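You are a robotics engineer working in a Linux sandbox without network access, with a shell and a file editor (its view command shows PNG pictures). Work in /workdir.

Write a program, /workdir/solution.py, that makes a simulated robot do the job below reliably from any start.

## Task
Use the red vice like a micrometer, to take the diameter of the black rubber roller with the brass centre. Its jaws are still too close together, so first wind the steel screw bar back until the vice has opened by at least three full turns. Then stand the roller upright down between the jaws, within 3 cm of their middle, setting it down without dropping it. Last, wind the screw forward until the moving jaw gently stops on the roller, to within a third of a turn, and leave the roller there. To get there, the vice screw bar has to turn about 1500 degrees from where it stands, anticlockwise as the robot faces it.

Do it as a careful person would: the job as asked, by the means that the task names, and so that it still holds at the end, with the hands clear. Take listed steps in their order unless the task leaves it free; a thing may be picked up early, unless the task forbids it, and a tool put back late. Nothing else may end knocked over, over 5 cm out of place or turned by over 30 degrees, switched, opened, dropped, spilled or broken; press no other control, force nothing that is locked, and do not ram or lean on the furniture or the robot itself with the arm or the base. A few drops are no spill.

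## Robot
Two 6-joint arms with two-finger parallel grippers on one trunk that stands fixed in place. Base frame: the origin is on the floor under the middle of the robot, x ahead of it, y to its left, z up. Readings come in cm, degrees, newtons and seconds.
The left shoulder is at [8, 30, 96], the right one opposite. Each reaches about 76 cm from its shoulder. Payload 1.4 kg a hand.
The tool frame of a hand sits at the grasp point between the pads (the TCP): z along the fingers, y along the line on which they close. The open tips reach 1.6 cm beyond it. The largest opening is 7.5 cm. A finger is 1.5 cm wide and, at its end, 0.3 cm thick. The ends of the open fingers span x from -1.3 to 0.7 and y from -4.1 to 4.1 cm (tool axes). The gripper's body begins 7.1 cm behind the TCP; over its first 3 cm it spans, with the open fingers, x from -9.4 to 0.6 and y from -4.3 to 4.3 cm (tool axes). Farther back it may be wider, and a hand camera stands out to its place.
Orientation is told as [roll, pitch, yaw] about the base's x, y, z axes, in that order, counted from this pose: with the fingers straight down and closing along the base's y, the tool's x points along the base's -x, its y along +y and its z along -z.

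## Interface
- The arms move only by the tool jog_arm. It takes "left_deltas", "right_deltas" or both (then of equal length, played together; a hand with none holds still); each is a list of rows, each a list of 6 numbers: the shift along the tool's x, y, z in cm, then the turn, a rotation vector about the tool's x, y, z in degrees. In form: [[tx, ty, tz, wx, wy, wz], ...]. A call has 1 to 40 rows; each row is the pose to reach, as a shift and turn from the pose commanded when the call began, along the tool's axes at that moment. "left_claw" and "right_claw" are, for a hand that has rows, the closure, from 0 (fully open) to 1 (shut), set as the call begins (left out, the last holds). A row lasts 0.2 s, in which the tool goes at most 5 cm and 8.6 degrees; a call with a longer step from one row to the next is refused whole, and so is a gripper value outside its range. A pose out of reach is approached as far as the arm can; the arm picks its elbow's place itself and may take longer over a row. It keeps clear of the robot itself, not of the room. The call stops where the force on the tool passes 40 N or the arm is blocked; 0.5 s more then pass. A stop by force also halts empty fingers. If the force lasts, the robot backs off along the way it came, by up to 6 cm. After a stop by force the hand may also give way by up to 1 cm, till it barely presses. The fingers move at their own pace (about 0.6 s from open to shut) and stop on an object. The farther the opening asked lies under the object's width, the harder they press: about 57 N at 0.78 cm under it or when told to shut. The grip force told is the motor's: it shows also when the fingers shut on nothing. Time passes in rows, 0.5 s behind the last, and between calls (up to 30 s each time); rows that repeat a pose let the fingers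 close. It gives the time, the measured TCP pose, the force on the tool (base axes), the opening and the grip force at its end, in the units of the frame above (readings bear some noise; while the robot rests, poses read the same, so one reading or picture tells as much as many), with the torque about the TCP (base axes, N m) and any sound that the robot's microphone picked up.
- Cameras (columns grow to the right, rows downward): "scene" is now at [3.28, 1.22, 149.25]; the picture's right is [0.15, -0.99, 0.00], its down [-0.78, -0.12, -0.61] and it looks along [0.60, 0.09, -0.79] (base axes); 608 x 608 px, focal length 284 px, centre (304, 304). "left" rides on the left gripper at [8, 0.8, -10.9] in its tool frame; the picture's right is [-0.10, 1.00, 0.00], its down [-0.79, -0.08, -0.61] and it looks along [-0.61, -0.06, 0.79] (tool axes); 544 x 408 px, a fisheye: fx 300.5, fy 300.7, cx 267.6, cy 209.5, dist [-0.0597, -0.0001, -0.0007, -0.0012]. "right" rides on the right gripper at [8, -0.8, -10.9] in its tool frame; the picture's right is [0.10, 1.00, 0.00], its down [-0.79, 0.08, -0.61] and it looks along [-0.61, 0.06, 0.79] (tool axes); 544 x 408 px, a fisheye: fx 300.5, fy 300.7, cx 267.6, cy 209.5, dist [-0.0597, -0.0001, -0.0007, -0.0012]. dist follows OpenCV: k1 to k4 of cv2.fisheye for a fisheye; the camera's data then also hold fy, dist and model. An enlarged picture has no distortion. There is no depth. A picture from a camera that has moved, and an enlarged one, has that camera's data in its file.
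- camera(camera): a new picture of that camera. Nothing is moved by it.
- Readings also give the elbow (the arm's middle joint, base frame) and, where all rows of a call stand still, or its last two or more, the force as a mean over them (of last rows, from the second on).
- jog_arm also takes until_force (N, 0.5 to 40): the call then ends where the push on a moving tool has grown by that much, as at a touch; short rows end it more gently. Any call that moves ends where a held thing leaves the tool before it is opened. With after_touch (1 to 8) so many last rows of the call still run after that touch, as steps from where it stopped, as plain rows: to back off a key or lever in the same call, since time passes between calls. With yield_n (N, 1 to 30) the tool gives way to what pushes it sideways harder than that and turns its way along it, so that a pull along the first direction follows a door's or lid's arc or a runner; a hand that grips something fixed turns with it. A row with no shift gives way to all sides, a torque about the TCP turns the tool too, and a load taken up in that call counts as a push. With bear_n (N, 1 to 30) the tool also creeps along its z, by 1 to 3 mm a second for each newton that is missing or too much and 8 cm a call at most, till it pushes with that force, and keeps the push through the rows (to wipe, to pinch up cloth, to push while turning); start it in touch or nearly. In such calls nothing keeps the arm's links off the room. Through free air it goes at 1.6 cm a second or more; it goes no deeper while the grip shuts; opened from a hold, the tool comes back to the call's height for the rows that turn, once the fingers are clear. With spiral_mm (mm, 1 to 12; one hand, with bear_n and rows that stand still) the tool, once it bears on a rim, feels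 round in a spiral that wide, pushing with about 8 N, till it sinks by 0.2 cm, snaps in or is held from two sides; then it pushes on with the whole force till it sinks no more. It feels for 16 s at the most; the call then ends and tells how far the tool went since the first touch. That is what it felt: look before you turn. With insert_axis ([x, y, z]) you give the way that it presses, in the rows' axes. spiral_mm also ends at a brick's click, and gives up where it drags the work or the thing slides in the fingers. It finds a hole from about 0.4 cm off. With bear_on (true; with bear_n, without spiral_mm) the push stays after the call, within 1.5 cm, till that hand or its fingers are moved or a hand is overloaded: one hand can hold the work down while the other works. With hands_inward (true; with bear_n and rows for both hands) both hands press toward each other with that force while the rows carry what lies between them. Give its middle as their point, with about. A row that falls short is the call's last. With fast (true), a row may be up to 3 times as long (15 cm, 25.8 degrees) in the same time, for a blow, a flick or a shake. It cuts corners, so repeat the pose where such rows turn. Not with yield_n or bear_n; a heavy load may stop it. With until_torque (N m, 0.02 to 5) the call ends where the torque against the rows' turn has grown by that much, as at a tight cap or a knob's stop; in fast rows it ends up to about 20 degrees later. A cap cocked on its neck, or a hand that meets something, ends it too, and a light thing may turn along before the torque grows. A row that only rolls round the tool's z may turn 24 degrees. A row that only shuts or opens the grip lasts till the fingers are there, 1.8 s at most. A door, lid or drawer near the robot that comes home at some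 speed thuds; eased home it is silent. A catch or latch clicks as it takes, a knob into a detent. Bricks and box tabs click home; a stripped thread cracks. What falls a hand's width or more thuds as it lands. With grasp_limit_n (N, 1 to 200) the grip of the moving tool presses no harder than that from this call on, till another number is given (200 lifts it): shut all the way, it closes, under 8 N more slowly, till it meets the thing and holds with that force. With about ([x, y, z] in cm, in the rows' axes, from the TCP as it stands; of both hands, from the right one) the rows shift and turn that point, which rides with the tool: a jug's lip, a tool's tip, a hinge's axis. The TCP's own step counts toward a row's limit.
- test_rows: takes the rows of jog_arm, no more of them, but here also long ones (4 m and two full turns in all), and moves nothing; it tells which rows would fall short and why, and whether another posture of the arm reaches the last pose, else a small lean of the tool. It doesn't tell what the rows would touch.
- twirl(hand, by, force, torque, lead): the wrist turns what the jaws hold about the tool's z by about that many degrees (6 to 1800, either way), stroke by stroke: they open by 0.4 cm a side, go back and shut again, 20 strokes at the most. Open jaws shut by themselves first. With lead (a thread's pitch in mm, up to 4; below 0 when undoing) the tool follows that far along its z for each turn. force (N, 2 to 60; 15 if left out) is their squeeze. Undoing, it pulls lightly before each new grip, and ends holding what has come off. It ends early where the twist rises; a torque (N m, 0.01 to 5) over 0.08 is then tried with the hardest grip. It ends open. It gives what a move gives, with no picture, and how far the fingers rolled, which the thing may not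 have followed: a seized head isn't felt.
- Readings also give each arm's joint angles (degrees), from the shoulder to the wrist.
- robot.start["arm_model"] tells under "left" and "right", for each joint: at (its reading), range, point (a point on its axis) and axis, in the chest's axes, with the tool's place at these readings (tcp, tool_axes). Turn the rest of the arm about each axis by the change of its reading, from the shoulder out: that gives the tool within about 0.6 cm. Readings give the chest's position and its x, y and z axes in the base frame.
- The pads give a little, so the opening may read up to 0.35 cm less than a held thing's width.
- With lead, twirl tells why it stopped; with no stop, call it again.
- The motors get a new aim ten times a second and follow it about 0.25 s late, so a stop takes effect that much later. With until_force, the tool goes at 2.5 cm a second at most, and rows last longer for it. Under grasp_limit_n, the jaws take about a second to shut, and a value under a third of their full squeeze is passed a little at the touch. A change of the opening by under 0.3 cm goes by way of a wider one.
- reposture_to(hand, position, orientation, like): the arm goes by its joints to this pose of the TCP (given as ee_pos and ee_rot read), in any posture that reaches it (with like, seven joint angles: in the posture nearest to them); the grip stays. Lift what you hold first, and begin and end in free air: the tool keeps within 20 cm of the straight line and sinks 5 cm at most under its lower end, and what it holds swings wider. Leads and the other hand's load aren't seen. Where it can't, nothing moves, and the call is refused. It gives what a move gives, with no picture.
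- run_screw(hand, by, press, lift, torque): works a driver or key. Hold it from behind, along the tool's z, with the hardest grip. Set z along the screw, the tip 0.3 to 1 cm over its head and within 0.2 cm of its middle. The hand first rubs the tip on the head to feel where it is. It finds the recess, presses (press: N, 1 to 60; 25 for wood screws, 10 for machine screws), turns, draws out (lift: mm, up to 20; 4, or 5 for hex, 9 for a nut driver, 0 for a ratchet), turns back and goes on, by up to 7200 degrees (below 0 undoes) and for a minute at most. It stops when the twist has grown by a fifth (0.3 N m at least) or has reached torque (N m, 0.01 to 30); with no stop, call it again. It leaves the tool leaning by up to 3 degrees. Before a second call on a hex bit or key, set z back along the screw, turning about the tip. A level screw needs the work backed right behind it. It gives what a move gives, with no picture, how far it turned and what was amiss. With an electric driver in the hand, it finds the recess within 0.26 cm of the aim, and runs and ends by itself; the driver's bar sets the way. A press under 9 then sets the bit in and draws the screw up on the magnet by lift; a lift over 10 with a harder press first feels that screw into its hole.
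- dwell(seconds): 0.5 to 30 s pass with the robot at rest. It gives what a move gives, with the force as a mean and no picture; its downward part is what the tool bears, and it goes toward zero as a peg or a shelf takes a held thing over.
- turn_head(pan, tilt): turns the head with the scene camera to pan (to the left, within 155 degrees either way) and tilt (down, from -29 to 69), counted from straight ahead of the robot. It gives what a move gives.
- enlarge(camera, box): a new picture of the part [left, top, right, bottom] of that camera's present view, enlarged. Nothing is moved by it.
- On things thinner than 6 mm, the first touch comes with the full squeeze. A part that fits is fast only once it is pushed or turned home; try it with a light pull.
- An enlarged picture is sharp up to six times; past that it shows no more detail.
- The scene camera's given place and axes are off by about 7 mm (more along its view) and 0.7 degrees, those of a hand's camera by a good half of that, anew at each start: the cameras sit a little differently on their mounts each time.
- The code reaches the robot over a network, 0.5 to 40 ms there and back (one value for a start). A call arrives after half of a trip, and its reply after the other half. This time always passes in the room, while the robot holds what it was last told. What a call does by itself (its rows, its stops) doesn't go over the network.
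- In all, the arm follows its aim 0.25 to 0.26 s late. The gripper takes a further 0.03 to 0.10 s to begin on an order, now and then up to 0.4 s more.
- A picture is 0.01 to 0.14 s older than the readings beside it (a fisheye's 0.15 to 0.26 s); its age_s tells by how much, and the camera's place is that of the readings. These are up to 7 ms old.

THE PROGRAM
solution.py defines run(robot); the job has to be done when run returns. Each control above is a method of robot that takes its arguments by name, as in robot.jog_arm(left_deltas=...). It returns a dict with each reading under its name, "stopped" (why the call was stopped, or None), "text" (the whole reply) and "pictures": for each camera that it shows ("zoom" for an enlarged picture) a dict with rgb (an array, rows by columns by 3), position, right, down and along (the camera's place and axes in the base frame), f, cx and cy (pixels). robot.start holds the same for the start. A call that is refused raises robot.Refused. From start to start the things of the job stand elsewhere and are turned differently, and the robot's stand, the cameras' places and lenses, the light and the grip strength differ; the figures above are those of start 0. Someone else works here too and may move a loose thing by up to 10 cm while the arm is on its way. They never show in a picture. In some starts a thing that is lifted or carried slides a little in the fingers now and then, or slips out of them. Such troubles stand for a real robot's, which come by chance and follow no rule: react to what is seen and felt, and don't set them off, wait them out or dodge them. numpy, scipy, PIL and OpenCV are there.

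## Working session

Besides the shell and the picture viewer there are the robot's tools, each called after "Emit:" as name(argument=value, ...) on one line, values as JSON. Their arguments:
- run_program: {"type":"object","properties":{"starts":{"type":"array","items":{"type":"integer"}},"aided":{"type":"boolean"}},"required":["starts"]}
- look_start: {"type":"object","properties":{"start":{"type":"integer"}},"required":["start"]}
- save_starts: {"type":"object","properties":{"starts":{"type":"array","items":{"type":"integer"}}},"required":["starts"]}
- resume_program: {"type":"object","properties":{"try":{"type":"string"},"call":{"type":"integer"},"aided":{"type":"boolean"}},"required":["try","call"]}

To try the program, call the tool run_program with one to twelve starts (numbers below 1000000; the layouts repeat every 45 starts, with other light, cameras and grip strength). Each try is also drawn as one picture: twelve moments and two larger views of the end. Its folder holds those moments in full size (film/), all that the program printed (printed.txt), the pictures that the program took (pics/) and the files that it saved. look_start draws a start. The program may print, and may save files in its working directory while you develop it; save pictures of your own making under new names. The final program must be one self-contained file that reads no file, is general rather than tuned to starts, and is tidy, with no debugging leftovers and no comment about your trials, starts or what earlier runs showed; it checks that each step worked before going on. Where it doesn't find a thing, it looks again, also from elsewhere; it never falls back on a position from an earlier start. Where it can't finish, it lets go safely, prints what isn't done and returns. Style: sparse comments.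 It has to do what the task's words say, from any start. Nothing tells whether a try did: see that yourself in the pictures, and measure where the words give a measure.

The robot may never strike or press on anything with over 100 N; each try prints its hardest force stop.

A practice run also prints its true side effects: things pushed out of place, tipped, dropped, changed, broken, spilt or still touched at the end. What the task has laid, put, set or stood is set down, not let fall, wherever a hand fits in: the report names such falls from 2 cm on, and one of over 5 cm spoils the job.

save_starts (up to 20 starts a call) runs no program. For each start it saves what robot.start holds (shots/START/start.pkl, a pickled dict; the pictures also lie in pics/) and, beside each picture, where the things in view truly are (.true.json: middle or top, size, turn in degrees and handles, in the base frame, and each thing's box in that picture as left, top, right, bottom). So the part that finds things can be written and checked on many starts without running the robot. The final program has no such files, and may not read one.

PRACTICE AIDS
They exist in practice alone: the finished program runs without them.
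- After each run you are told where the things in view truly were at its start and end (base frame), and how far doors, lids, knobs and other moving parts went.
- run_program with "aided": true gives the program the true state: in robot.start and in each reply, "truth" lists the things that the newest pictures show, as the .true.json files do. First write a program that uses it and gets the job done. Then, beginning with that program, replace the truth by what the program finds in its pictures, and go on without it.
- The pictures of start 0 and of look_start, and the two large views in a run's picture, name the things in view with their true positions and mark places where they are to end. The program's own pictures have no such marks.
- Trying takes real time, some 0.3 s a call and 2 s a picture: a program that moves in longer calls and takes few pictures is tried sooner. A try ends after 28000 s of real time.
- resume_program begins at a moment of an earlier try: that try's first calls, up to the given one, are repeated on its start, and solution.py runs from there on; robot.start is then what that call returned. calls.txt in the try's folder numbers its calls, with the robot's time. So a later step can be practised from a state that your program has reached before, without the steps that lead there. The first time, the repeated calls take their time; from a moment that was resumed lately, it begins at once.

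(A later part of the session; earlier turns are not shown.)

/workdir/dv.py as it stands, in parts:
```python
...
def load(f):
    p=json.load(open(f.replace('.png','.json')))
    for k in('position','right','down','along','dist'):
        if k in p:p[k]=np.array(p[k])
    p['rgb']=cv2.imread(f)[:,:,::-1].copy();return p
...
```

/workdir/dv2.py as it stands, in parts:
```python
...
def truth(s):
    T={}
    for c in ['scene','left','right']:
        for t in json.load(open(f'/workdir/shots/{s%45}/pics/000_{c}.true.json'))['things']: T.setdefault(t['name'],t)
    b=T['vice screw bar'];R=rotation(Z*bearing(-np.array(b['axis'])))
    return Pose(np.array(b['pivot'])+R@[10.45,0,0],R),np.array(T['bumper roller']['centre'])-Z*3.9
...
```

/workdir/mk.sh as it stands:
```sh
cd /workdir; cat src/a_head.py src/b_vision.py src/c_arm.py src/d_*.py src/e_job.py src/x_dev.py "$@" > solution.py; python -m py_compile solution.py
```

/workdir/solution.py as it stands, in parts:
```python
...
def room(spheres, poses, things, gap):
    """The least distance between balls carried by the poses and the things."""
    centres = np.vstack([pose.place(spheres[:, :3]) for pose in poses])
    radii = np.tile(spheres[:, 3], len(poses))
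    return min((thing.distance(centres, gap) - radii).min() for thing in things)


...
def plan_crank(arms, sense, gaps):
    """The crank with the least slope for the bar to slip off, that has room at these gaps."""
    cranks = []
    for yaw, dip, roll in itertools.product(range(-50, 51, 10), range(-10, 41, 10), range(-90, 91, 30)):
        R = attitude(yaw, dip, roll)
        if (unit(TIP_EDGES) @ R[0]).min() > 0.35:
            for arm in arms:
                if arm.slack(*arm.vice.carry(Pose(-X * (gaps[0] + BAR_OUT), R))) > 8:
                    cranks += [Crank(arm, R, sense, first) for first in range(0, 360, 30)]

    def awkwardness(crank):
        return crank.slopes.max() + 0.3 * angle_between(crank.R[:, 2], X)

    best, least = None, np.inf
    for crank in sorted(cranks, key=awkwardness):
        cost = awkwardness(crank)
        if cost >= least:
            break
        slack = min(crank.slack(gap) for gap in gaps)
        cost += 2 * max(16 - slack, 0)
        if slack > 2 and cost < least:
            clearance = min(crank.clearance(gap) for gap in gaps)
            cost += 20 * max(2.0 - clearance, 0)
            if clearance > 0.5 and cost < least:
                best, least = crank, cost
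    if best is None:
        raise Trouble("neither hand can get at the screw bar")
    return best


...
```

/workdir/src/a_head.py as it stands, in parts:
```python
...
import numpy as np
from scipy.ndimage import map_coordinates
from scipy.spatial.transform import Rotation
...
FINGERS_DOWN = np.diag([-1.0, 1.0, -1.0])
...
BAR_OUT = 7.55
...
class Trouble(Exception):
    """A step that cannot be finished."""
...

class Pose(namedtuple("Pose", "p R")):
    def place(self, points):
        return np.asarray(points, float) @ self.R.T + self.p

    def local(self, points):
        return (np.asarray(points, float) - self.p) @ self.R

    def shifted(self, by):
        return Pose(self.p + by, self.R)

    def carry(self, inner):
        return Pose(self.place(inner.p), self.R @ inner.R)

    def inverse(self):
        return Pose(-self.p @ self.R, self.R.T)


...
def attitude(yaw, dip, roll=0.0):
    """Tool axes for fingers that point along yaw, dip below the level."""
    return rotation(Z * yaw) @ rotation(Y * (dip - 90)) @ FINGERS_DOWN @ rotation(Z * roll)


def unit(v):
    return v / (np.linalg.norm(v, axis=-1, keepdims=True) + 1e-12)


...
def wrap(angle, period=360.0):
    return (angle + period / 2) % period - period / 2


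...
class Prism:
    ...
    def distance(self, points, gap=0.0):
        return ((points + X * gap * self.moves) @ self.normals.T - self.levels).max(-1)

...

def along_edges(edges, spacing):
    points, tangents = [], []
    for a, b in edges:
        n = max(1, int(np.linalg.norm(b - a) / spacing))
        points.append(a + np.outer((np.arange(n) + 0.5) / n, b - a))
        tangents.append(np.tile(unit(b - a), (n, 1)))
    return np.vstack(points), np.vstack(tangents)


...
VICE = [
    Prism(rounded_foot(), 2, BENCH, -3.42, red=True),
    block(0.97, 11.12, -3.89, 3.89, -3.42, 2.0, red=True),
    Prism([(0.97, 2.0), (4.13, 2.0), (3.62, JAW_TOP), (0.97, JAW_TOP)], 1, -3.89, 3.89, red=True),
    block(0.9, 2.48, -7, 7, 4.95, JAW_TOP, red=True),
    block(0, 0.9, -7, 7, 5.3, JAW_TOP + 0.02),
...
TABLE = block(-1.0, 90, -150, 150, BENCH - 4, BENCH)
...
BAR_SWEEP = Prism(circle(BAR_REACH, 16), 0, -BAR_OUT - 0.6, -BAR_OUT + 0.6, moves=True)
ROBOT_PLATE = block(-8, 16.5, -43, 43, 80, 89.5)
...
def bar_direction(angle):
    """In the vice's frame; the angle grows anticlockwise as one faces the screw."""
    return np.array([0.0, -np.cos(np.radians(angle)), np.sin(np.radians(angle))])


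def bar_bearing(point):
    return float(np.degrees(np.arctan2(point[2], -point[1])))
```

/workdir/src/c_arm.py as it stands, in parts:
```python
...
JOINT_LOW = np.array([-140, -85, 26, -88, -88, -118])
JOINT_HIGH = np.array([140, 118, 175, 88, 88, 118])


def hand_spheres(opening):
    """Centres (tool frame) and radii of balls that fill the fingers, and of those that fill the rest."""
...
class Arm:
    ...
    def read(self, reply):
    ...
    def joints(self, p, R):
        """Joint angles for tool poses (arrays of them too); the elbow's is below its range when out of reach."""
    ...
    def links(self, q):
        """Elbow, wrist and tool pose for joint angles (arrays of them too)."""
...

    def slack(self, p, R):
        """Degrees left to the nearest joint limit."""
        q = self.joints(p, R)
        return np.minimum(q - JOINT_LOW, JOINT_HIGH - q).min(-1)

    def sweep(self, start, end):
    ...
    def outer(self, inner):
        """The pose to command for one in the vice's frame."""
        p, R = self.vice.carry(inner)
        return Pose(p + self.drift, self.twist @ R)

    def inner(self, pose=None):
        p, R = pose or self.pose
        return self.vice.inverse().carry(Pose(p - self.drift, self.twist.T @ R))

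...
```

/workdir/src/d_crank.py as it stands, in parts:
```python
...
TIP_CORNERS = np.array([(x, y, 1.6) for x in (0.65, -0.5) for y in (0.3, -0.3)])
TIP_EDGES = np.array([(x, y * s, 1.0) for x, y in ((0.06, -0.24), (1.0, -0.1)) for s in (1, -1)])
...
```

```bash
cd /workdir; ls runs/010_start0; cat runs/010_start0/log.txt; echo; head -75 runs/010_start6/log.txt; tail -5 runs/010_start6/log.txt
```

```text
calls.txt
film
film.png
log.txt
pics
printed.txt
solution.py
vice 0.79 [58.85 19.37 90.17] 4.84 0.84 229
sight True 0.81 158 gap 5.26 4.84 [2.2  0.21 0.21] [-1.14 -2.06  2.71] [0.22 0.04 0.03 0.26]
sight True 0.82 148 gap 4.87 4.84 [1.85 0.27 0.32] [-1.1  -2.1   2.15] [0.12 0.05 0.02 0.09]
bar [-0.38 10.36] 179.83918329358903 2880.0
  154 r 6.1 x 0.0 lead 0.6 sunk -0.0 F 2.4 front 166 true 2880.0 tilt 0
  167 r 6.1 x 0.1 lead 0.8 sunk -0.1 F 2.5 front 178 true 2880.0 tilt 1
  172 r 6.1 x 0.3 lead 1.8 sunk -0.2 F 3.7 front 183 true 2881.4 tilt 2
  177 r 5.9 x 0.4 lead 2.8 sunk -0.5 F 5.2 front 188 true 2886.5 tilt 4
  188 r 5.7 x 0.3 lead 3.3 sunk -0.7 F 4.8 front 198 true 2896.2 tilt 5
  200 r 5.5 x 0.3 lead 3.6 sunk -0.8 F 3.1 front 209 true 2907.3 tilt 5
  211 r 5.4 x 0.2 lead 4.0 sunk -0.9 F 4.4 front 222 true 2918.5 tilt 6
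  228 r 5.2 x 0.0 lead 3.8 sunk -1.0 F 3.5 front 242 true 2936.8 tilt 6
  247 r 5.0 x -0.1 lead 3.4 sunk -0.9 F 4.8 front 262 true 2956.5 tilt 6
  269 r 4.8 x -0.2 lead 2.6 sunk -0.8 F 3.1 front 285 true 2979.6 tilt 6
  286 r 5.4 x -0.5 lead 2.4 sunk -0.5 F 3.6 front 298 true 2993.2 tilt 5
sight True 0.74 144 gap 5.05 5.04 [2.05 0.32 0.41] [-1.04 -2.13  2.17] [0.12 0.03 0.03 0.09]
bar [115.72   6.63] 117.78209595434708 2996.1
  96 r 6.3 x -0.2 lead 0.2 sunk 0.1 F 0.1 front 109 true 2996.1 tilt 1
  108 r 6.3 x -0.1 lead 0.5 sunk 0.2 F 1.0 front 118 true 2996.7 tilt 0
  113 r 6.4 x 0.0 lead 1.5 sunk 0.2 F 2.2 front 123 true 3000.3 tilt 2
  123 r 6.3 x 0.2 lead 2.0 sunk 0.1 F 3.0 front 135 true 3009.3 tilt 3
  133 r 6.4 x 0.3 lead 2.6 sunk -0.1 F 3.4 front 144 true 3018.7 tilt 4
  145 r 6.4 x 0.3 lead 2.9 sunk -0.3 F 4.2 front 157 true 3031.5 tilt 4
  157 r 6.3 x 0.3 lead 3.2 sunk -0.5 F 3.8 front 168 true 3043.9 tilt 5
  169 r 6.2 x 0.3 lead 3.5 sunk -0.7 F 5.6 front 180 true 3056.9 tilt 5
  183 r 5.8 x 0.2 lead 3.6 sunk -0.8 F 4.1 front 193 true 3070.8 tilt 6
  198 r 5.6 x 0.1 lead 3.6 sunk -0.9 F 3.4 front 207 true 3085.3 tilt 6
  213 r 5.5 x 0.1 lead 3.7 sunk -1.0 F 6.6 front 224 true 3100.0 tilt 6
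  229 r 5.3 x -0.0 lead 3.5 sunk -1.0 F 4.6 front 242 true 3118.1 tilt 6
  244 r 5.1 x -0.1 lead 3.5 sunk -0.9 F 5.1 front 260 true 3135.2 tilt 6
  264 r 4.9 x -0.2 lead 2.9 sunk -0.8 F 2.6 front 280 true 3156.0 tilt 6
  275 r 5.3 x -0.4 lead 3.3 sunk -0.5 F 4.9 front 288 true 3164.7 tilt 6
  290 r 5.5 x -0.5 lead 3.0 sunk -0.2 F 4.5 front 300 true 3179.4 tilt 5
sight True 0.73 140 gap 5.36 5.34 [2.07 0.28 0.39] [-0.97 -2.11  2.12] [0.12 0.03 0.03 0.09]
bar [119.51   5.94] 120.47287585944036 3179.4
  98 r 6.3 x -0.1 lead 0.2 sunk 0.1 F 0.8 front 111 true 3179.4 tilt 0
  111 r 6.1 x -0.1 lead 0.4 sunk 0.1 F 2.2 front 122 true 3179.5 tilt 0
  115 r 6.2 x 0.1 lead 1.6 sunk 0.0 F 3.2 front 126 true 3181.7 tilt 2
  124 r 6.2 x 0.2 lead 2.2 sunk -0.1 F 3.8 front 136 true 3189.8 tilt 3
  136 r 6.2 x 0.3 lead 2.5 sunk -0.3 F 5.0 front 148 true 3202.1 tilt 4
  147 r 6.2 x 0.4 lead 2.9 sunk -0.5 F 4.2 front 159 true 3214.0 tilt 4
  159 r 6.2 x 0.3 lead 3.2 sunk -0.6 F 4.0 front 171 true 3226.6 tilt 5
  169 r 6.1 x 0.2 lead 3.8 sunk -0.8 F 4.7 front 180 true 3237.1 tilt 6
  184 r 5.7 x 0.2 lead 3.8 sunk -0.9 F 4.4 front 195 true 3252.2 tilt 6
  201 r 5.5 x 0.2 lead 3.5 sunk -1.0 F 4.4 front 211 true 3269.1 tilt 6
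  214 r 5.4 x 0.2 lead 3.8 sunk -1.0 F 3.8 front 226 true 3282.3 tilt 6
  232 r 5.2 x 0.1 lead 3.4 sunk -1.0 F 5.4 front 247 true 3303.2 tilt 6
  248 r 4.9 x -0.0 lead 3.4 sunk -1.0 F 4.4 front 264 true 3319.7 tilt 6
  268 r 5.0 x -0.2 lead 2.8 sunk -0.9 F 4.4 front 283 true 3339.2 tilt 6
  278 r 5.4 x -0.5 lead 3.3 sunk -0.6 F 4.7 front 291 true 3347.3 tilt 6
  290 r 5.5 x -0.5 lead 3.0 sunk -0.3 F 5.3 front 301 true 3360.1 tilt 5

vice 0.86 [ 51.54 -23.72  89.8 ] 4.84 0.8 212
sight True 0.72 146 gap 4.74 4.84 [-0.8  -0.98  0.6 ] [-3.35 -0.85 -0.53] [0.25 0.04 0.03 0.25]
sight True 0.65 145 gap 4.85 4.84 [-0.61 -0.7   0.78] [-3.19 -0.78 -0.79] [0.11 0.05 0.02 0.09]
bar [0.17 8.78] 179.10438442707573 2880.0
  152 r 6.1 x -0.1 lead 0.8 sunk 0.1 F 2.1 front 163 true 2880.0 tilt 1
  164 r 6.0 x -0.1 lead 1.0 sunk 0.1 F 2.3 front 179 true 2880.5 tilt 1
  167 r 5.7 x 0.0 lead 2.2 sunk 0.1 F 4.1 front 183 true 2883.1 tilt 3
  181 r 5.4 x 0.1 lead 2.4 sunk 0.1 F 5.0 front 199 true 2897.8 tilt 4
  194 r 5.2 x 0.1 lead 2.2 sunk -0.0 F 4.8 front 214 true 2912.6 tilt 3
sight True 0.65 111 gap 4.91 4.9 [-0.67 -0.95  0.83] [-3.58 -0.89 -0.63] [0.11 0.04 0.03 0.09]
bar [31.59  6.96] 34.17523300040986 2912.8
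  3 r 5.7 x -0.1 lead 1.2 sunk 0.0 F 4.7 front 22 true 2912.8 tilt 1
  24 r 5.9 x -0.1 lead 0.5 sunk 0.1 F 5.4 front 37 true 2912.8 tilt 0
  31 r 5.3 x -0.3 lead 1.3 sunk 0.3 F 8.4 front 41 true 2913.3 tilt 1
  40 r 4.9 x -0.6 lead 1.9 sunk 0.7 F 9.3 front 45 true 2915.9 tilt 3
  55 r 4.9 x -0.7 lead 2.0 sunk 1.1 F 10.7 front 59 true 2925.0 tilt 4
  69 r 5.1 x -0.7 lead 2.1 sunk 1.6 F 9.6 front 74 true 2937.1 tilt 5
  81 r 5.2 x -0.8 lead 2.4 sunk 2.0 F 11.8 front 86 true 2949.3 tilt 6
  92 r 5.4 x -0.7 lead 2.8 sunk 2.0 F 9.5 front 98 true 2961.1 tilt 7
  103 r 5.6 x -0.8 lead 3.2 sunk 2.0 F 7.8 front 109 true 2973.7 tilt 8
  113 r 5.7 x -0.9 lead 3.7 sunk 2.0 F 5.7 front 119 true 2985.7 tilt 8
  119 r 5.7 x -0.9 lead 4.6 sunk 2.0 F 7.3 front 125 true 2992.2 tilt 9
  126 r 5.8 x -1.0 lead 5.0 sunk 2.0 F 7.0 front 131 true 3000.1 tilt 10
  131 r 5.8 x -1.0 lead 5.0 sunk 2.0 F 6.8 front 137 true 3006.3 tilt 11
  131 r 5.7 x -1.0 lead 5.0 sunk 2.0 F 4.3 front 137 true 3006.3 tilt 11
  131 r 5.7 x -1.0 lead 5.0 sunk 2.0 F 3.4 front 137 true 3006.3 tilt 11
  131 r 5.7 x -1.0 lead 5.0 sunk 2.0 F 3.3 front 137 true 3006.3 tilt 11
  131 r 5.7 x -1.0 lead 5.0 sunk 2.0 F 3.0 front 137 true 3006.3 tilt 11
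  131 r 5.7 x -1.0 lead 5.0 sunk 2.0 F 3.5 front 137 true 3006.3 tilt 11
  131 r 5.7 x -1.0 lead 5.0 sunk 2.0 F 2.6 front 137 true 3006.3 tilt 11
  131 r 5.7 x -1.0 lead 5.0 sunk 2.0 F 2.5 front 137 true 3006.3 tilt 11
  131 r 5.7 x -1.0 lead 5.0 sunk 2.0 F 4.3 front 137 true 3006.3 tilt 11
  131 r 5.7 x -1.0 lead 5.0 sunk 2.0 F 3.5 front 137 true 3006.3 tilt 11
  131 r 5.7 x -1.0 lead 5.0 sunk 2.0 F 3.0 front 137 true 3006.3 tilt 11
  131 r 5.7 x -1.0 lead 5.0 sunk 2.0 F 2.2 front 137 true 3006.3 tilt 11
  131 r 5.7 x -1.0 lead 5.0 sunk 2.0 F 2.6 front 137 true 3006.3 tilt 11
  131 r 5.7 x -1.0 lead 5.0 sunk 2.0 F 3.0 front 137 true 3006.3 tilt 11
  131 r 5.7 x -1.0 lead 5.0 sunk 2.0 F 3.5 front 137 true 3006.3 tilt 11
  131 r 5.7 x -1.0 lead 5.0 sunk 2.0 F 3.2 front 137 true 3006.3 tilt 11
  131 r 5.7 x -1.0 lead 5.0 sunk 2.0 F 3.4 front 137 true 3006.3 tilt 11
  131 r 5.7 x -1.0 lead 5.0 sunk 2.0 F 3.2 front 137 true 3006.3 tilt 11
  131 r 5.7 x -1.0 lead 5.0 sunk 2.0 F 3.7 front 137 true 3006.3 tilt 11
  131 r 5.7 x -1.0 lead 5.0 sunk 2.0 F 3.4 front 137 true 3006.3 tilt 11
  131 r 5.7 x -1.0 lead 5.0 sunk 2.0 F 3.5 front 137 true 3006.3 tilt 11
  131 r 5.7 x -1.0 lead 5.0 sunk 2.0 F 3.5 front 137 true 3006.3 tilt 11
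  131 r 5.7 x -1.0 lead 5.0 sunk 2.0 F 2.4 front 137 true 3006.3 tilt 11
  131 r 5.7 x -1.0 lead 5.0 sunk 2.0 F 3.9 front 137 true 3006.3 tilt 11
  131 r 5.7 x -1.0 lead 5.0 sunk 2.0 F 4.6 front 137 true 3006.3 tilt 11
  131 r 5.7 x -1.0 lead 5.0 sunk 2.0 F 2.7 front 137 true 3006.3 tilt 11
  131 r 5.7 x -1.0 lead 5.0 sunk 2.0 F 3.7 front 137 true 3006.3 tilt 11
  131 r 5.7 x -1.0 lead 5.0 sunk 2.0 F 2.9 front 137 true 3006.3 tilt 11
  131 r 5.7 x -1.0 lead 5.0 sunk 2.0 F 3.3 front 137 true 3006.3 tilt 11
  131 r 5.7 x -1.0 lead 5.0 sunk 2.0 F 3.1 front 137 true 3006.3 tilt 11
  131 r 5.7 x -1.0 lead 5.0 sunk 2.0 F 3.3 front 137 true 3006.3 tilt 11
  131 r 5.7 x -1.0 lead 5.0 sunk 2.0 F 3.7 front 137 true 3006.3 tilt 11
  131 r 5.7 x -1.0 lead 5.0 sunk 2.0 F 3.2 front 137 true 3006.3 tilt 11
  131 r 5.7 x -1.0 lead 5.0 sunk 2.0 F 3.1 front 137 true 3006.3 tilt 11
  131 r 5.7 x -1.0 lead 5.0 sunk 2.0 F 3.4 front 137 true 3006.3 tilt 11
  131 r 5.7 x -1.0 lead 5.0 sunk 2.0 F 2.9 front 137 true 3006.3 tilt 11
  131 r 5.7 x -1.0 lead 5.0 sunk 2.0 F 4.2 front 137 true 3006.3 tilt 11
  131 r 5.7 x -1.0 lead 5.0 sunk 2.0 F 2.4 front 137 true 3006.3 tilt 11
  131 r 5.7 x -1.0 lead 5.0 sunk 2.0 F 3.7 front 137 true 3006.3 tilt 11
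  131 r 5.7 x -1.0 lead 5.0 sunk 2.0 F 3.9 front 137 true 3006.3 tilt 11
  131 r 5.7 x -1.0 lead 5.0 sunk 2.0 F 3.2 front 137 true 3006.3 tilt 11
  131 r 5.7 x -1.0 lead 5.0 sunk 2.0 F 4.5 front 137 true 3006.3 tilt 11
  131 r 5.7 x -1.0 lead 5.0 sunk 2.0 F 3.9 front 137 true 3006.3 tilt 11
  131 r 5.7 x -1.0 lead 5.0 sunk 2.0 F 2.6 front 137 true 3006.3 tilt 11
  131 r 5.7 x -1.0 lead 5.0 sunk 2.0 F 2.7 front 137 true 3006.3 tilt 11
  131 r 5.7 x -1.0 lead 5.0 sunk 2.0 F 3.0 front 137 true 3006.3 tilt 11
  131 r 5.7 x -1.0 lead 5.0 sunk 2.0 F 3.8 front 137 true 3006.3 tilt 11
  131 r 5.7 x -1.0 lead 5.0 sunk 2.0 F 3.5 front 137 true 3006.3 tilt 11
  131 r 5.7 x -1.0 lead 5.0 sunk 2.0 F 4.2 front 137 true 3006.3 tilt 11
  131 r 5.7 x -1.0 lead 5.0 sunk 2.0 F 3.1 front 137 true 3006.3 tilt 11
  131 r 5.7 x -1.0 lead 5.0 sunk 2.0 F 3.1 front 137 true 3006.3 tilt 11
  131 r 5.7 x -1.0 lead 5.0 sunk 2.0 F 3.3 front 137 true 3006.3 tilt 11
  183 r 4.6 x 0.7 lead 0.8 sunk 1.2 F 0.4 front 204 true 3449.6 tilt 3
  184 r 4.6 x 0.6 lead 1.4 sunk 0.8 F 3.1 front 205 true 3449.6 tilt 3
  185 r 4.6 x 0.6 lead 1.9 sunk 0.4 F 4.0 front 205 true 3449.6 tilt 3
  185 r 4.6 x 0.5 lead 2.4 sunk 0.1 F 2.0 front 206 true 3449.6 tilt 3
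  186 r 4.7 x 0.4 lead 2.7 sunk -0.1 F 3.7 front 207 true 3449.9 tilt 4
```

```bash
cd /workdir; head -70 runs/010_start24/log.txt | cut -c1-260
```

```text
vice 0.79 [ 50.97 -28.47  90.12] 4.83 0.78 207
sight True 0.62 58 gap 4.91 4.83 [0.09 0.19 1.17] [ 1.25 -2.44 -2.93] [0.41 0.07 0.06 0.45]
sight True 0.62 103 gap 4.84 4.83 [0.3  0.32 0.52] [ 2.53 -2.39 -0.11] [0.12 0.06 0.03 0.09]
bar [-0.13  4.11] 179.75476624276266 2880.0
  157 r 6.1 x 0.2 lead 0.3 sunk -0.1 F 4.2 front 171 true 2880.0 tilt 0
  169 r 6.3 x 0.3 lead 0.7 sunk -0.3 F 4.6 front 182 true 2881.3 tilt 1
  178 r 6.2 x 0.5 lead 1.2 sunk -0.6 F 4.5 front 190 true 2889.1 tilt 2
  187 r 6.0 x 0.5 lead 1.8 sunk -0.9 F 5.5 front 200 true 2898.0 tilt 3
  198 r 5.9 x 0.5 lead 2.3 sunk -1.0 F 4.5 front 216 true 2911.9 tilt 4
  213 r 5.6 x 0.4 lead 2.2 sunk -1.0 F 5.9 front 241 true 2933.0 tilt 4
sight True 0.57 45 gap 4.94 4.94 [ 0.14 -0.13  1.12] [ 1.17 -2.32 -1.17] [0.15 0.08 0.08 0.1 ]
bar [53.16  5.74] 61.18155706578966 2933.8
  38 r 5.9 x -0.3 lead 0.4 sunk 0.2 F 3.9 front 53 true 2933.8 tilt 0
  44 r 5.6 x -0.5 lead 1.3 sunk 0.4 F 4.6 front 57 true 2934.5 tilt 2
  54 r 5.3 x -0.6 lead 1.8 sunk 0.8 F 5.8 front 66 true 2941.5 tilt 4
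  63 r 5.1 x -0.6 lead 2.4 sunk 1.1 F 5.0 front 76 true 2949.7 tilt 6
  72 r 4.9 x -0.6 lead 3.0 sunk 1.4 F 6.2 front 85 true 2957.2 tilt 8
  82 r 4.8 x -0.5 lead 3.5 sunk 1.8 F 7.2 front 95 true 2965.6 tilt 9
  89 r 4.6 x -0.5 lead 4.3 sunk 2.0 F 9.4 front 101 true 2970.8 tilt 11
  99 r 4.5 x -0.5 lead 4.9 sunk 2.0 F 10.8 front 110 true 2979.0 tilt 13
  131 r 4.6 x -0.1 lead 2.8 sunk 2.0 F 8.3 front 146 true 3013.1 tilt 11
  148 r 4.6 x 0.5 lead 2.6 sunk 1.7 F 16.3 front 165 true 3031.9 tilt 8
STOPPED jog_arm stopped in row 1 (right hand): the force on the tool passed its limit at 45 N (the readings are from after the stop); the commanded pose is now the measured one
  144 r 4.1 x 0.1 lead 0.0 sunk 1.6 F 2.9 front 164 true 3032.7 tilt 12
  147 r 4.2 x 0.5 lead 1.2 sunk 1.3 F 9.6 front 166 true 3035.7 tilt 6
  155 r 4.1 x 0.5 lead 2.0 sunk 1.0 F 15.1 front 175 true 3041.1 tilt 7
STOPPED jog_arm stopped in row 1 (right hand): the force on the tool passed its limit at 40 N (the readings are from after the stop); the commanded pose is now the measured one
  156 r 3.8 x 0.3 lead 0.0 sunk 0.8 F 1.7 front 178 true 3047.2 tilt 9
  161 r 4.2 x 0.4 lead 1.1 sunk 0.6 F 8.0 front 180 true 3049.1 tilt 6
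  167 r 4.1 x 0.4 lead 2.0 sunk 0.4 F 15.3 front 187 true 3055.0 tilt 7
STOPPED jog_arm stopped in row 1 (right hand): the force on the tool passed its limit at 40 N (the readings are from after the stop); the commanded pose is now the measured one
  172 r 3.8 x 0.2 lead 0.0 sunk 0.3 F 3.7 front 195 true 3063.6 tilt 10
  176 r 4.2 x 0.3 lead 1.1 sunk 0.1 F 4.9 front 195 true 3065.6 tilt 7
  180 r 4.0 x 0.3 lead 2.3 sunk -0.1 F 18.5 front 200 true 3068.4 tilt 7
STOPPED jog_arm stopped in row 1 (right hand): the force on the tool passed its limit at 40 N (the readings are from after the stop); the commanded pose is now the measured one
  180 r 3.8 x 0.1 lead 0.0 sunk -0.2 F 4.5 front 202 true 3071.5 tilt 9
  182 r 4.1 x 0.3 lead 1.3 sunk -0.3 F 7.5 front 202 true 3072.7 tilt 6
  191 r 4.1 x 0.2 lead 2.0 sunk -0.5 F 19.4 front 218 true 3075.6 tilt 7
STOPPED jog_arm stopped in row 1 (right hand): the force on the tool passed its limit at 44 N (the readings are from after the stop); the commanded pose is now the measured one
  186 r 3.8 x 0.1 lead 0.0 sunk -0.5 F 4.3 front 215 true 3078.6 tilt 9
  188 r 4.3 x 0.3 lead 1.3 sunk -0.7 F 4.7 front 209 true 3079.3 tilt 5
  193 r 4.3 x 0.2 lead 2.4 sunk -0.8 F 18.2 front 221 true 3081.2 tilt 6
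STOPPED jog_arm stopped in row 1 (right hand): the force on the tool passed its limit at 41 N (the readings are from after the stop); the commanded pose is now the measured one
  190 r 4.0 x 0.1 lead 0.0 sunk -0.8 F 2.5 front 220 true 3083.7 tilt 8
  191 r 4.6 x 0.2 lead 1.4 sunk -1.0 F 3.1 front 214 true 3084.2 tilt 5
  195 r 4.4 x 0.2 lead 2.6 sunk -1.0 F 16.9 front 223 true 3086.8 tilt 6
STOPPED jog_arm stopped in row 1 (right hand): the force on the tool passed its limit at 41 N (the readings are from after the stop); the commanded pose is now the measured one
  193 r 4.3 x 0.0 lead 0.0 sunk -1.0 F 5.9 front 224 true 3090.1 tilt 9
  198 r 5.5 x 0.2 lead 1.1 sunk -1.0 F 1.4 front 219 true 3091.7 tilt 3
  208 r 5.6 x 0.4 lead 1.6 sunk -1.0 F 8.3 front 233 true 3104.6 tilt 3
  215 r 5.8 x 0.4 lead 1.5 sunk -1.0 F 5.1 front 243 true 3114.6 tilt 3
sight False 0.4 32 gap 5.24 5.24 [ 0.14 -0.13  1.12] [ 1.17 -2.32 -1.17] [0.18 0.1  0.14 0.1 ]
  32 r 5.3 x 0.0 lead 1.1 sunk -0.0 F 6.4 front 53 true 3115.0 tilt 2
  41 r 5.0 x -0.3 lead 1.7 sunk 0.2 F 4.9 front 58 true 3115.3 tilt 3
  50 r 4.7 x -0.6 lead 2.3 sunk 0.6 F 6.3 front 64 true 3118.9 tilt 4
  62 r 4.5 x -0.6 lead 2.6 sunk 0.9 F 5.6 front 75 true 3128.4 tilt 5
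  71 r 4.3 x -0.6 lead 3.3 sunk 1.3 F 9.0 front 84 true 3135.2 tilt 7
  81 r 4.1 x -0.6 lead 3.8 sunk 1.7 F 7.3 front 95 true 3143.7 tilt 9
  90 r 4.0 x -0.6 lead 4.5 sunk 2.0 F 9.7 front 103 true 3149.9 tilt 11
  97 r 3.9 x -0.6 lead 5.0 sunk 2.0 F 12.9 front 111 true 3155.3 tilt 14
  112 r 3.7 x -0.6 lead 5.0 sunk 2.0 F 11.7 front 124 true 3167.8 tilt 15
STOPPED jog_arm stopped in row 1 (right hand): the force on the tool passed its limit at 40 N (the readings are from after the stop); the commanded pose is now the measured one
  134 r 3.1 x -0.7 lead 0.0 sunk 2.0 F -2.0 front 159 true 3218.6 tilt 15
  140 r 4.3 x 0.5 lead 0.9 sunk 1.7 F 7.8 front 158 true 3218.6 tilt 5
STOPPED jog_arm stopped in row 1 (right hand): the force on the tool passed its limit at 40 N (the readings are from after the stop); the commanded pose is now the measured one
  146 r 4.0 x 0.3 lead 0.0 sunk 1.5 F -0.7 front 167 true 3218.6 tilt 6
  153 r 4.4 x 0.5 lead 0.9 sunk 1.2 F 10.7 front 171 true 3220.7 tilt 5
  160 r 4.2 x 0.4 lead 1.7 sunk 1.0 F 16.7 front 179 true 3227.0 tilt 7
STOPPED jog_arm stopped in row 1 (right hand): the force on the tool passed its limit at 40 N (the readings are from after the stop); the commanded pose is now the measured one
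  163 r 3.9 x 0.2 lead 0.0 sunk 0.8 F 1.3 front 185 true 3233.5 tilt 11
```

```bash
cd /workdir; cat > t11.py <<'EOF'
exec(open('dv2.py').read())
for f in ('c_arm','d_crank'): exec(open(f'/workdir/src/{f}.py').read())
from scipy.ndimage import minimum_filter
class Rb: pass
K=np.array([80,80,80,10,10,10.])
def give(arm,q,Q,F):
    def at(q): 
        p,R=arm.links(q)[2];return p+np.einsum('...ij,...j->...i',R,Q)
    p0=at(q);J=np.stack([(at(q+0.1*e)-p0)/np.radians(.1) for e in np.eye(6)],-2)
    return np.degrees((J*F[...,None,:]).sum(-1)/100/K)
Ys=np.arange(-60,61,10);Ds=np.arange(-10,61,10);Rs=np.arange(-120,121,15)
A=np.array([[[attitude(y,d,r) for r in Rs] for d in Ds] for y in Ys])
DEP=1.4
def table(arm,sense,gap):
    out=[]
    edges=np.einsum('...ij,kj->...ki',A,TIP_EDGES);ahead=A[...,0,:]@TIP_CORNERS.T
    ex=np.maximum(edges[...,0],.05)
    sec=TIP_CORNERS-TIP_EDGES*np.minimum((ahead-ahead.mean(-1,keepdims=True)+DEP)/ex,5)[...,None]
    secv=np.einsum('...ij,...kj->...ki',A,sec)
    fing,rest=hand_spheres(0.)
    for ang in range(0,360,15):
        t=bar_direction(ang+90*sense)
        sup=secv@t;w=np.exp((sup-sup.max(-1,keepdims=True))/.3);w/=w.sum(-1,keepdims=True)
        Q=(w[...,None]*sec).sum(-2)
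        slope=np.degrees(np.arctan2(-(edges@t),edges[...,0])).max(-1)
        p=bar_direction(ang)*6.2-X*(gap+BAR_OUT)-np.einsum('...ij,...j->...i',A,Q)
        q=arm.joints(arm.vice.place(p),arm.vice.R@A);qa=q+give(arm,q,Q,np.broadcast_to(7*arm.vice.R@t,p.shape))
        sl=np.minimum(np.minimum(q-JOINT_LOW,JOINT_HIGH-q),np.minimum(qa-JOINT_LOW,JOINT_HIGH-qa)).min(-1)
        def rm(S,things,g,tf=lambda x:x):
            C=tf(p[...,None,:]+np.einsum('...ij,kj->...ki',A,S[:,:3]))
            return np.min([(th.distance(C,g)-S[:,3]).min(-1) for th in things],0)
        cl=np.minimum(rm(fing,VICE[5:9],gap),np.minimum(rm(rest,VICE[5:9]+[TABLE,BAR_SWEEP],gap),rm(rest,[ROBOT_PLATE],0,arm.vice.place))-1)
        out.append((slope,sl,cl,edges[...,0].min(-1)))
    return [np.array(x) for x in zip(*out)]
for s in (6,24):
    vice,rol=truth(s);vice=vice.shifted(vice.R[:,0]*.25)
    r=Rb();r.start=pickle.load(open(f'shots/{s}/start.pkl','rb'))
    for side in('left','right'):
        a=Arm(r,side);a.vice=vice
        for sense in(1,-1):
            T=[table(a,sense,g) for g in(4.8,7.3)]
            slope=T[0][0];sl=np.minimum(T[0][1],T[1][1]);cl=np.minimum(T[0][2],T[1][2]);ex=T[0][3]
            cost=np.maximum(slope,15)+2*np.maximum(12-sl,0)+30*np.maximum(1.5-cl,0)+100*np.maximum(.35-ex,0)+1000*((sl<3)|(cl<.5))
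            print(s,side,sense,'per angle',cost.reshape(24,-1).min(1).round(0).clip(0,99).astype(int))
            res=[]
            for f in range(24):
                idx=[(f+sense*k)%24 for k in range(-1,13)]
                c=cost[idx].max(0);i=np.unravel_index(c.argmin(),c.shape)
                acc=cost[idx[0]]
                for j in idx[1:]: acc=np.maximum(minimum_filter(acc,3,mode='nearest'),cost[j])
                res.append((c.min(),f*15,Ys[i[0]],Ds[i[1]],Rs[i[2]],acc.min()))
            print('   fixed',np.array(min(res)).round(0),'  varying',np.array(min(res,key=lambda x:x[-1])).round(0))
EOF
time python t11.py
```

```text
6 left 1 per angle [38 46 38 36 26 15 15 15 15 16 18 15 15 15 15 15 15 15 15 15 15 16 24 31]
   fixed [ 36. 120. -20.  10. -15.  23.]   varying [ 37.  90. -20.  20.  30.  23.]
6 left -1 per angle [15 15 15 16 15 15 15 15 15 19 17 19 40 45 43 46 43 44 32 31 22 23 18 18]
   fixed [ 47.  90. -30.  20.  45.  37.]   varying [ 52. 120. -40.  10.  45.  23.]
6 right 1 per angle [42 20 27 29 16 15 15 15 15 17 16 15 15 15 15 15 15 15 15 18 24 35 49 52]
   fixed [ 42.  90. -20.  20.  30.  20.]   varying [ 51.  75. -20.  20.  45.  20.]
6 right -1 per angle [15 15 16 20 15 15 15 15 15 26 18 19 31 45 49 52 52 51 39 21 17 15 21 15]
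   fixed [  47.  165.  -10.   30. -105.   31.]   varying [ 68. 105. -20.  30.  60.  22.]
24 left 1 per angle [54 55 58 51 44 28 23 15 15 17 23 15 15 15 15 15 15 15 15 15 15 15 24 38]
   fixed [ 36. 120. -20.  10. -15.  23.]   varying [ 36. 120. -20.  10. -15.  23.]
24 left -1 per angle [24 16 15 16 15 15 15 15 15 19 15 15 27 44 40 41 44 47 47 44 34 39 37 24]
   fixed [ 47. 135. -40.   0.  45.  39.]   varying [ 48. 165. -40.   0.  30.  27.]
24 right 1 per angle [28 17 21 27 16 15 15 15 15 18 16 15 15 15 15 15 15 15 19 32 44 47 49 46]
   fixed [ 48.  90. -30.  20.  45.  20.]   varying [ 59.  75. -20.  30.  60.  20.]
24 right -1 per angle [15 15 16 18 15 15 15 15 15 26 21 19 29 47 49 50 48 31 19 15 15 15 17 15]
   fixed [ 51.  90.  30.  20. -30.  20.]   varying [ 51.  90.  30.  20. -30.  20.]
real	0m13.248s
user	0m12.719s
sys	0m0.615s
```

```bash
cd /workdir; python - <<'EOF'
s=open('src/a_head.py').read()
a=s.index('class Pose');b=s.index('def unit')
s=s[:a]+'''def turned(R, vectors):
    return np.einsum("...ij,...j->...i", R, vectors)


class Pose(namedtuple("Pose", "p R")):
    """A place and its axes, or an array of them."""

    def place(self, points):
        return turned(self.R, points) + self.p

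    def local(self, points):
        return (np.asarray(points, float) - self.p) @ self.R

    def shifted(self, by):
        return Pose(self.p + by, self.R)

    def carry(self, inner):
        return Pose(self.place(inner.p), self.R @ inner.R)

    def inverse(self):
        return Pose(-self.p @ self.R, self.R.T)


def rotation(vector):
    return Rotation.from_rotvec(np.array(vector, float), degrees=True).as_matrix()


def turn_vector(matrix):
    return Rotation.from_matrix(matrix).as_rotvec(degrees=True)


def attitude(yaw, dip, roll=0.0):
    """Tool axes for fingers that point along yaw, dip below the level."""
    about = np.multiply.outer
    return rotation(about(yaw, Z)) @ rotation(about(dip - 90, Y)) @ FINGERS_DOWN @ rotation(about(roll, Z))


'''+s[b:]
s=s.replace('''def along_edges(''','''def room(spheres, pose, things, gap=0.0):
    """The least distance between the things and balls that are carried at the pose."""
    centres = pose.p[..., None, :] + spheres[:, :3] @ np.swapaxes(pose.R, -1, -2)
    return np.min([(thing.distance(centres, gap) - spheres[:, 3]).min(-1) for thing in things], 0)


def along_edges(''')
open('src/a_head.py','w').write(s)
s=open('src/c_arm.py').read()
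s=s.replace('''JOINT_HIGH = np.array([140, 118, 175, 88, 88, 118])
''','''JOINT_HIGH = np.array([140, 118, 175, 88, 88, 118])
JOINT_STIFFNESS = np.array([8000, 8000, 8000, 1000, 1000, 1000])  # N cm per radian
''')
s=s.replace('''    def slack(self, p, R):
        """Degrees left to the nearest joint limit."""
        q = self.joints(p, R)
        return np.minimum(q - JOINT_LOW, JOINT_HIGH - q).min(-1)
''','''    def give(self, q, point, force):
        """How far the joints' aims have to run ahead for a point of the tool to press with this force."""
        here = self.links(q)[2].place(point)
        levers = np.stack([self.links(q + 0.1 * e)[2].place(point) - here for e in np.eye(6)], -2) / np.radians(0.1)
        return np.degrees(levers @ force / JOINT_STIFFNESS)

    def pressing(self, pose, point, force):
        """The aim under which the soft arm stands at the pose while the point presses with the force."""
        q = np.clip(self.joints(*pose), JOINT_LOW, JOINT_HIGH)
        free, loaded = (self.links(angles)[2] for angles in (q, q + self.give(q, point, force)))
        return pose.carry(free.inverse().carry(loaded))

    def slack(self, pose, point=None, force=None):
        """Degrees left to the nearest joint limit."""
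        q = self.joints(*pose)
        ahead = q if force is None else q + self.give(q, point, force)
        return np.minimum(np.minimum(q, ahead) - JOINT_LOW, JOINT_HIGH - np.maximum(q, ahead)).min(-1)
''')
open('src/c_arm.py','w').write(s)
EOF
cat > src/d_crank.py <<'EOF'


# ---------------------------------------------------------------- pushing the bar round

CRANK_RADIUS, CRANK_DEPTH, BAR_RADIUS = 6.2, 1.5, 0.45
ENTRY_LAG, STAND_OFF, NODE = 30, 4.0, 15
TIP_CORNERS = np.array([(x, y, 1.6) for x in (0.65, -0.5) for y in (0.3, -0.3)])
TIP_EDGES = np.array([(x, y * s, 1.0) for x, y in ((0.06, -0.24), (1.0, -0.1)) for s in (1, -1)])
CRANK_GRID = np.stack(np.meshgrid(np.arange(-50, 51, 10), np.arange(-10, 51, 10), np.arange(-120, 121, 15),
                                  indexing="ij"), -1)


def tip_section(R, depth):
    """Where the edges of the shut fingers (tool frame) cross the bar's plane, passed by depth."""
    ahead, steepness = R[..., 0, :] @ TIP_CORNERS.T, np.maximum(R[..., 0, :] @ TIP_EDGES.T, 0.3)
    return TIP_CORNERS - TIP_EDGES * ((ahead - ahead.mean(-1, keepdims=True) + depth) / steepness)[..., None]


def pushing_pose(R, angle, sense, gap):
    """The tool's pose (vice frame) with the fingers against a bar at this angle, and their point of touch."""
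    push, section = bar_direction(angle + 90 * sense), tip_section(R, CRANK_DEPTH)
    weight = np.exp(turned(section, push @ R) / 0.3)[..., None]
    point = (weight * section).sum(-2) / weight.sum(-2)
    touch = bar_direction(angle) * CRANK_RADIUS - push * BAR_RADIUS - X * (gap + BAR_OUT)
    return Pose(touch - turned(R, point), R), point


class Crank:
    """A half turn of the bar from the angle first on, with the hand's yaw, dip and roll along it."""

    def __init__(self, arm, sense, first, course):
        self.arm, self.sense, self.first, self.course = arm, sense, first, np.array(course, float)

    def pose(self, angle, gap):
        nodes = np.arange(len(self.course)) * NODE - ENTRY_LAG
        R = attitude(*(np.interp(self.sense * (angle - self.first), nodes, column) for column in self.course.T))
        return pushing_pose(R, angle, self.sense, gap)

    def front(self, tool, gap, near):
        """The angle of a bar that lies against the fingers of this tool."""
        corners = tool.place(tip_section(tool.R, tool.place(TIP_CORNERS)[:, 0].mean() + gap + BAR_OUT))
        return near + self.sense * max(self.sense * wrap(bar_bearing(corner) - near)
                                       + np.degrees(BAR_RADIUS / np.hypot(*corner[1:])) for corner in corners)


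def crank_costs(arm, sense, angle, gaps):
    """For all attitudes, how badly they suit pushing the bar at this angle, and going in or out there."""
    R = attitude(*CRANK_GRID.reshape(-1, 3).T)
    fingers, rest = hand_spheres(0.0)
    push, edges = bar_direction(angle + 90 * sense), unit(TIP_EDGES) @ np.swapaxes(R, 1, 2)
    (near, point), (far, _) = (pushing_pose(R, angle, sense, gap) for gap in (min(gaps), max(gaps)))
    drawn_out = arm.outer(far.shifted(-X * STAND_OFF))
    slack = np.minimum(*(arm.slack(arm.outer(pose), point, 7 * arm.vice.R @ push) for pose in (near, far)))
    clearance = np.min([room(fingers, near, VICE[5:], min(gaps)) + 0.5,
                        room(rest, near, VICE[5:] + [TABLE, BAR_SWEEP], min(gaps)),
                        room(rest, arm.outer(far), [ROBOT_PLATE]) - 0.5], 0)
    slope = np.degrees(np.arctan2(-edges @ push, edges[..., 0])).max(1)

    def shortage(have, wanted, least):
        return 30 * (np.maximum(wanted - have, 0) / (wanted - least)) ** 2 + 1e4 * (have < least)

    crowding = shortage(clearance, 2.2, 0.8) + shortage(edges[..., 0].min(1), 0.45, 0.2)
    pushing = (crowding + shortage(slack, 15, 3) + shortage(-slope, -10, -45)
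               + 2 * (1 - R[..., 0] @ push) + 5 * (1 - R[:, 0, 2]))
    entering = crowding + shortage(arm.slack(drawn_out), 12, 2) + shortage(room(rest, drawn_out, [ROBOT_PLATE]), 2, 0.8)
    return pushing.reshape(CRANK_GRID.shape[:3]), entering.reshape(CRANK_GRID.shape[:3])


def plan_crank(arms, sense, gaps):
    """The arm, half circle and gently changing attitudes that push the bar most safely."""
    best, least = None, 1e4
    for arm in arms:
        costs = {angle: crank_costs(arm, sense, angle, gaps) for angle in range(0, 360, NODE)}
        for first in costs:
            totals = []
            for ahead in range(-ENTRY_LAG, 181, NODE):
                pushing, entering = costs[(first + sense * ahead) % 360]
                cost = pushing * (ahead >= 0) + entering * (ahead < 0 or ahead == 180)
                totals.append(cost + (np.minimum(totals[-1], minimum_filter(totals[-1], 3, mode="nearest") + 0.5)
                                      if totals else 0))
            if totals[-1].min() < least:
                best, least = (arm, first, totals), totals[-1].min()
    if best is None:
        raise Trouble("neither hand can get at the screw bar")
    arm, first, totals = best
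    cells = np.moveaxis(np.indices(CRANK_GRID.shape[:3]), 0, -1)
    path = [np.unravel_index(totals[-1].argmin(), totals[-1].shape)]
    for total in totals[-2::-1]:
        apart = np.abs(cells - path[-1]).max(-1)
        path.append(np.unravel_index((total + np.where(apart > 1, np.inf, 0.5 * apart)).argmin(), total.shape))
    log("crank", arm.side, sense, first, round(least), [tuple(int(x) for x in CRANK_GRID[cell]) for cell in path[::-1]])
    return Crank(arm, sense, first, [CRANK_GRID[cell] for cell in path[::-1]])
EOF
sed -i 's/from scipy.ndimage import map_coordinates/from scipy.ndimage import map_coordinates, minimum_filter/' src/a_head.py
cat > t10.py <<'EOF'
exec(open('dv2.py').read())
for f in ('c_arm','d_crank'): exec(open(f'/workdir/src/{f}.py').read())
log=print
class Rb: pass
seen=set()
for s in (0,1,2,4,5,6,10,14,24,37):
    vice,rol=truth(s);vice=vice.shifted(vice.R[:,0]*.25)
    r=Rb();r.start=pickle.load(open(f'shots/{s}/start.pkl','rb'))
    arms=[Arm(r,x) for x in('left','right')]
    for a in arms:a.vice=vice
    for sense in(1,-1):
        t=time.time();print(s,end=' ');c=plan_crank(arms,sense,(4.8,7.3))
print(time.time()-t)
EOF
python t10.py | sed 's/, /,/g'
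```

```text
0 crank right 1 105 10 [(10,0,60),(10,0,60),(10,0,60),(10,0,60),(10,0,60),(20,0,45),(10,0,30),(0,0,15),(0,0,0),(0,0,-15),(10,10,-30),(0,10,-45),(0,10,-60),(0,10,-75),(0,10,-75)]
0 crank right -1 75 10 [(-10,0,-60),(-10,0,-60),(-10,0,-60),(-10,0,-60),(-10,0,-60),(-20,0,-45),(-10,0,-30),(0,0,-15),(0,0,0),(0,0,15),(-10,10,30),(0,10,45),(0,10,60),(0,10,75),(0,10,75)]
1 crank right 1 105 10 [(10,0,60),(10,0,60),(10,0,60),(10,0,60),(10,0,60),(20,0,45),(10,0,30),(0,10,15),(0,10,0),(0,10,-15),(10,10,-30),(0,10,-45),(0,10,-60),(0,20,-75),(0,20,-75)]
1 crank right -1 75 10 [(-10,0,-60),(-10,0,-60),(-10,0,-60),(-10,0,-60),(-10,0,-60),(-20,0,-45),(-10,0,-30),(0,10,-15),(0,10,0),(0,10,15),(-10,10,30),(0,10,45),(10,10,60),(10,10,60),(10,10,60)]
2 crank right 1 105 12 [(10,0,60),(10,0,60),(10,0,60),(10,0,60),(10,0,60),(20,0,45),(10,10,30),(0,10,15),(0,10,0),(0,10,-15),(10,10,-30),(10,20,-45),(0,20,-60),(0,20,-75),(0,20,-75)]
2 crank right -1 75 13 [(-10,10,-60),(-10,10,-60),(-10,10,-60),(-10,10,-60),(-10,10,-60),(-20,0,-45),(-10,10,-30),(0,10,-15),(0,10,0),(0,10,15),(-10,10,30),(0,10,45),(10,10,60),(0,20,75),(0,20,75)]
4 crank right 1 105 10 [(10,0,60),(10,0,60),(10,0,60),(10,0,60),(10,0,60),(20,0,45),(10,0,30),(0,0,15),(0,10,0),(0,10,-15),(10,10,-30),(10,10,-45),(0,10,-60),(0,10,-60),(0,20,-75)]
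4 crank right -1 75 10 [(-10,0,-60),(-10,0,-60),(-10,0,-60),(-10,0,-60),(-10,0,-60),(-20,0,-45),(-10,0,-30),(0,10,-15),(0,10,0),(0,10,15),(-10,10,30),(0,10,45),(0,10,60),(0,20,75),(0,20,75)]
5 crank right 1 105 13 [(10,10,60),(10,10,60),(10,10,60),(10,10,60),(10,10,60),(20,0,45),(10,10,30),(0,10,15),(0,10,0),(0,10,-15),(10,10,-30),(10,20,-45),(0,20,-60),(0,20,-75),(0,20,-75)]
5 crank right -1 75 13 [(-10,10,-60),(-10,10,-60),(-10,10,-60),(-10,10,-60),(-10,10,-60),(-20,0,-45),(-10,10,-30),(0,10,-15),(0,10,0),(0,10,15),(0,10,30),(10,10,45),(0,20,60),(0,20,75),(0,20,75)]
6 crank left 1 75 43 [(-20,10,60),(-10,0,45),(-10,0,45),(-10,0,60),(-10,0,60),(-10,0,60),(-10,0,60),(-10,0,45),(0,10,30),(-10,10,15),(-20,10,0),(-30,0,-15),(-30,0,-15),(-40,0,0),(-50,0,0)]
6 crank left -1 150 60 [(-40,20,45),(-40,20,60),(-50,10,75),(-40,10,90),(-40,10,90),(-40,0,75),(-30,0,60),(-20,0,45),(-10,0,30),(-20,-10,15),(-30,0,0),(-30,0,0),(-20,10,15),(-30,20,30),(-30,20,45)]
10 crank right 1 105 11 [(10,0,60),(10,0,60),(10,0,60),(10,0,60),(10,0,60),(20,0,45),(10,0,30),(0,10,15),(0,10,0),(0,10,-15),(10,10,-30),(10,10,-45),(0,20,-60),(0,20,-75),(0,20,-75)]
10 crank right -1 75 10 [(-20,0,-45),(-20,0,-45),(-10,0,-60),(-10,0,-60),(-10,0,-60),(-20,0,-45),(-10,0,-30),(0,0,-15),(0,0,0),(0,10,15),(-10,10,30),(0,10,45),(0,10,60),(0,10,75),(0,10,75)]
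14 crank left 1 105 12 [(10,10,60),(10,10,60),(10,10,60),(10,10,60),(10,10,60),(20,0,45),(10,10,30),(0,10,15),(0,10,0),(0,10,-15),(10,10,-30),(0,10,-45),(0,10,-60),(0,20,-75),(0,20,-75)]
14 crank left -1 75 12 [(-10,0,-60),(-10,0,-60),(-10,0,-60),(-10,0,-60),(-10,0,-60),(-20,0,-45),(-10,10,-30),(0,10,-15),(0,10,0),(0,10,15),(-10,10,30),(-10,20,45),(0,20,60),(0,20,75),(0,20,75)]
24 crank left 1 75 62 [(-40,20,120),(-40,20,120),(-30,10,105),(-30,10,90),(-20,0,75),(-20,10,75),(-10,0,60),(-10,0,45),(0,10,30),(-10,10,15),(-20,10,0),(-30,0,-15),(-30,0,-30),(-40,0,-15),(-50,0,0)]
24 crank right -1 150 72 [(-10,30,-105),(-10,30,-105),(-20,20,-105),(-20,10,-120),(-20,20,-120),(-20,20,-120),(-10,30,-105),(0,30,-90),(0,30,-75),(10,30,-60),(20,30,-45),(30,20,-30),(30,20,-15),(30,20,-15),(30,20,-15)]
37 crank right 1 105 10 [(10,0,60),(10,0,60),(10,0,60),(10,0,60),(10,0,60),(20,0,45),(10,0,30),(0,0,15),(0,0,0),(0,0,-15),(10,10,-30),(0,10,-45),(0,10,-60),(0,10,-75),(0,10,-75)]
37 crank right -1 75 10 [(-10,0,-60),(-10,0,-60),(-10,0,-60),(-10,0,-60),(-10,0,-60),(-20,0,-45),(-10,0,-30),(0,0,-15),(0,0,0),(0,0,15),(-10,0,30),(0,0,45),(0,10,60),(0,10,75),(0,10,75)]
1.4763741493225098
```

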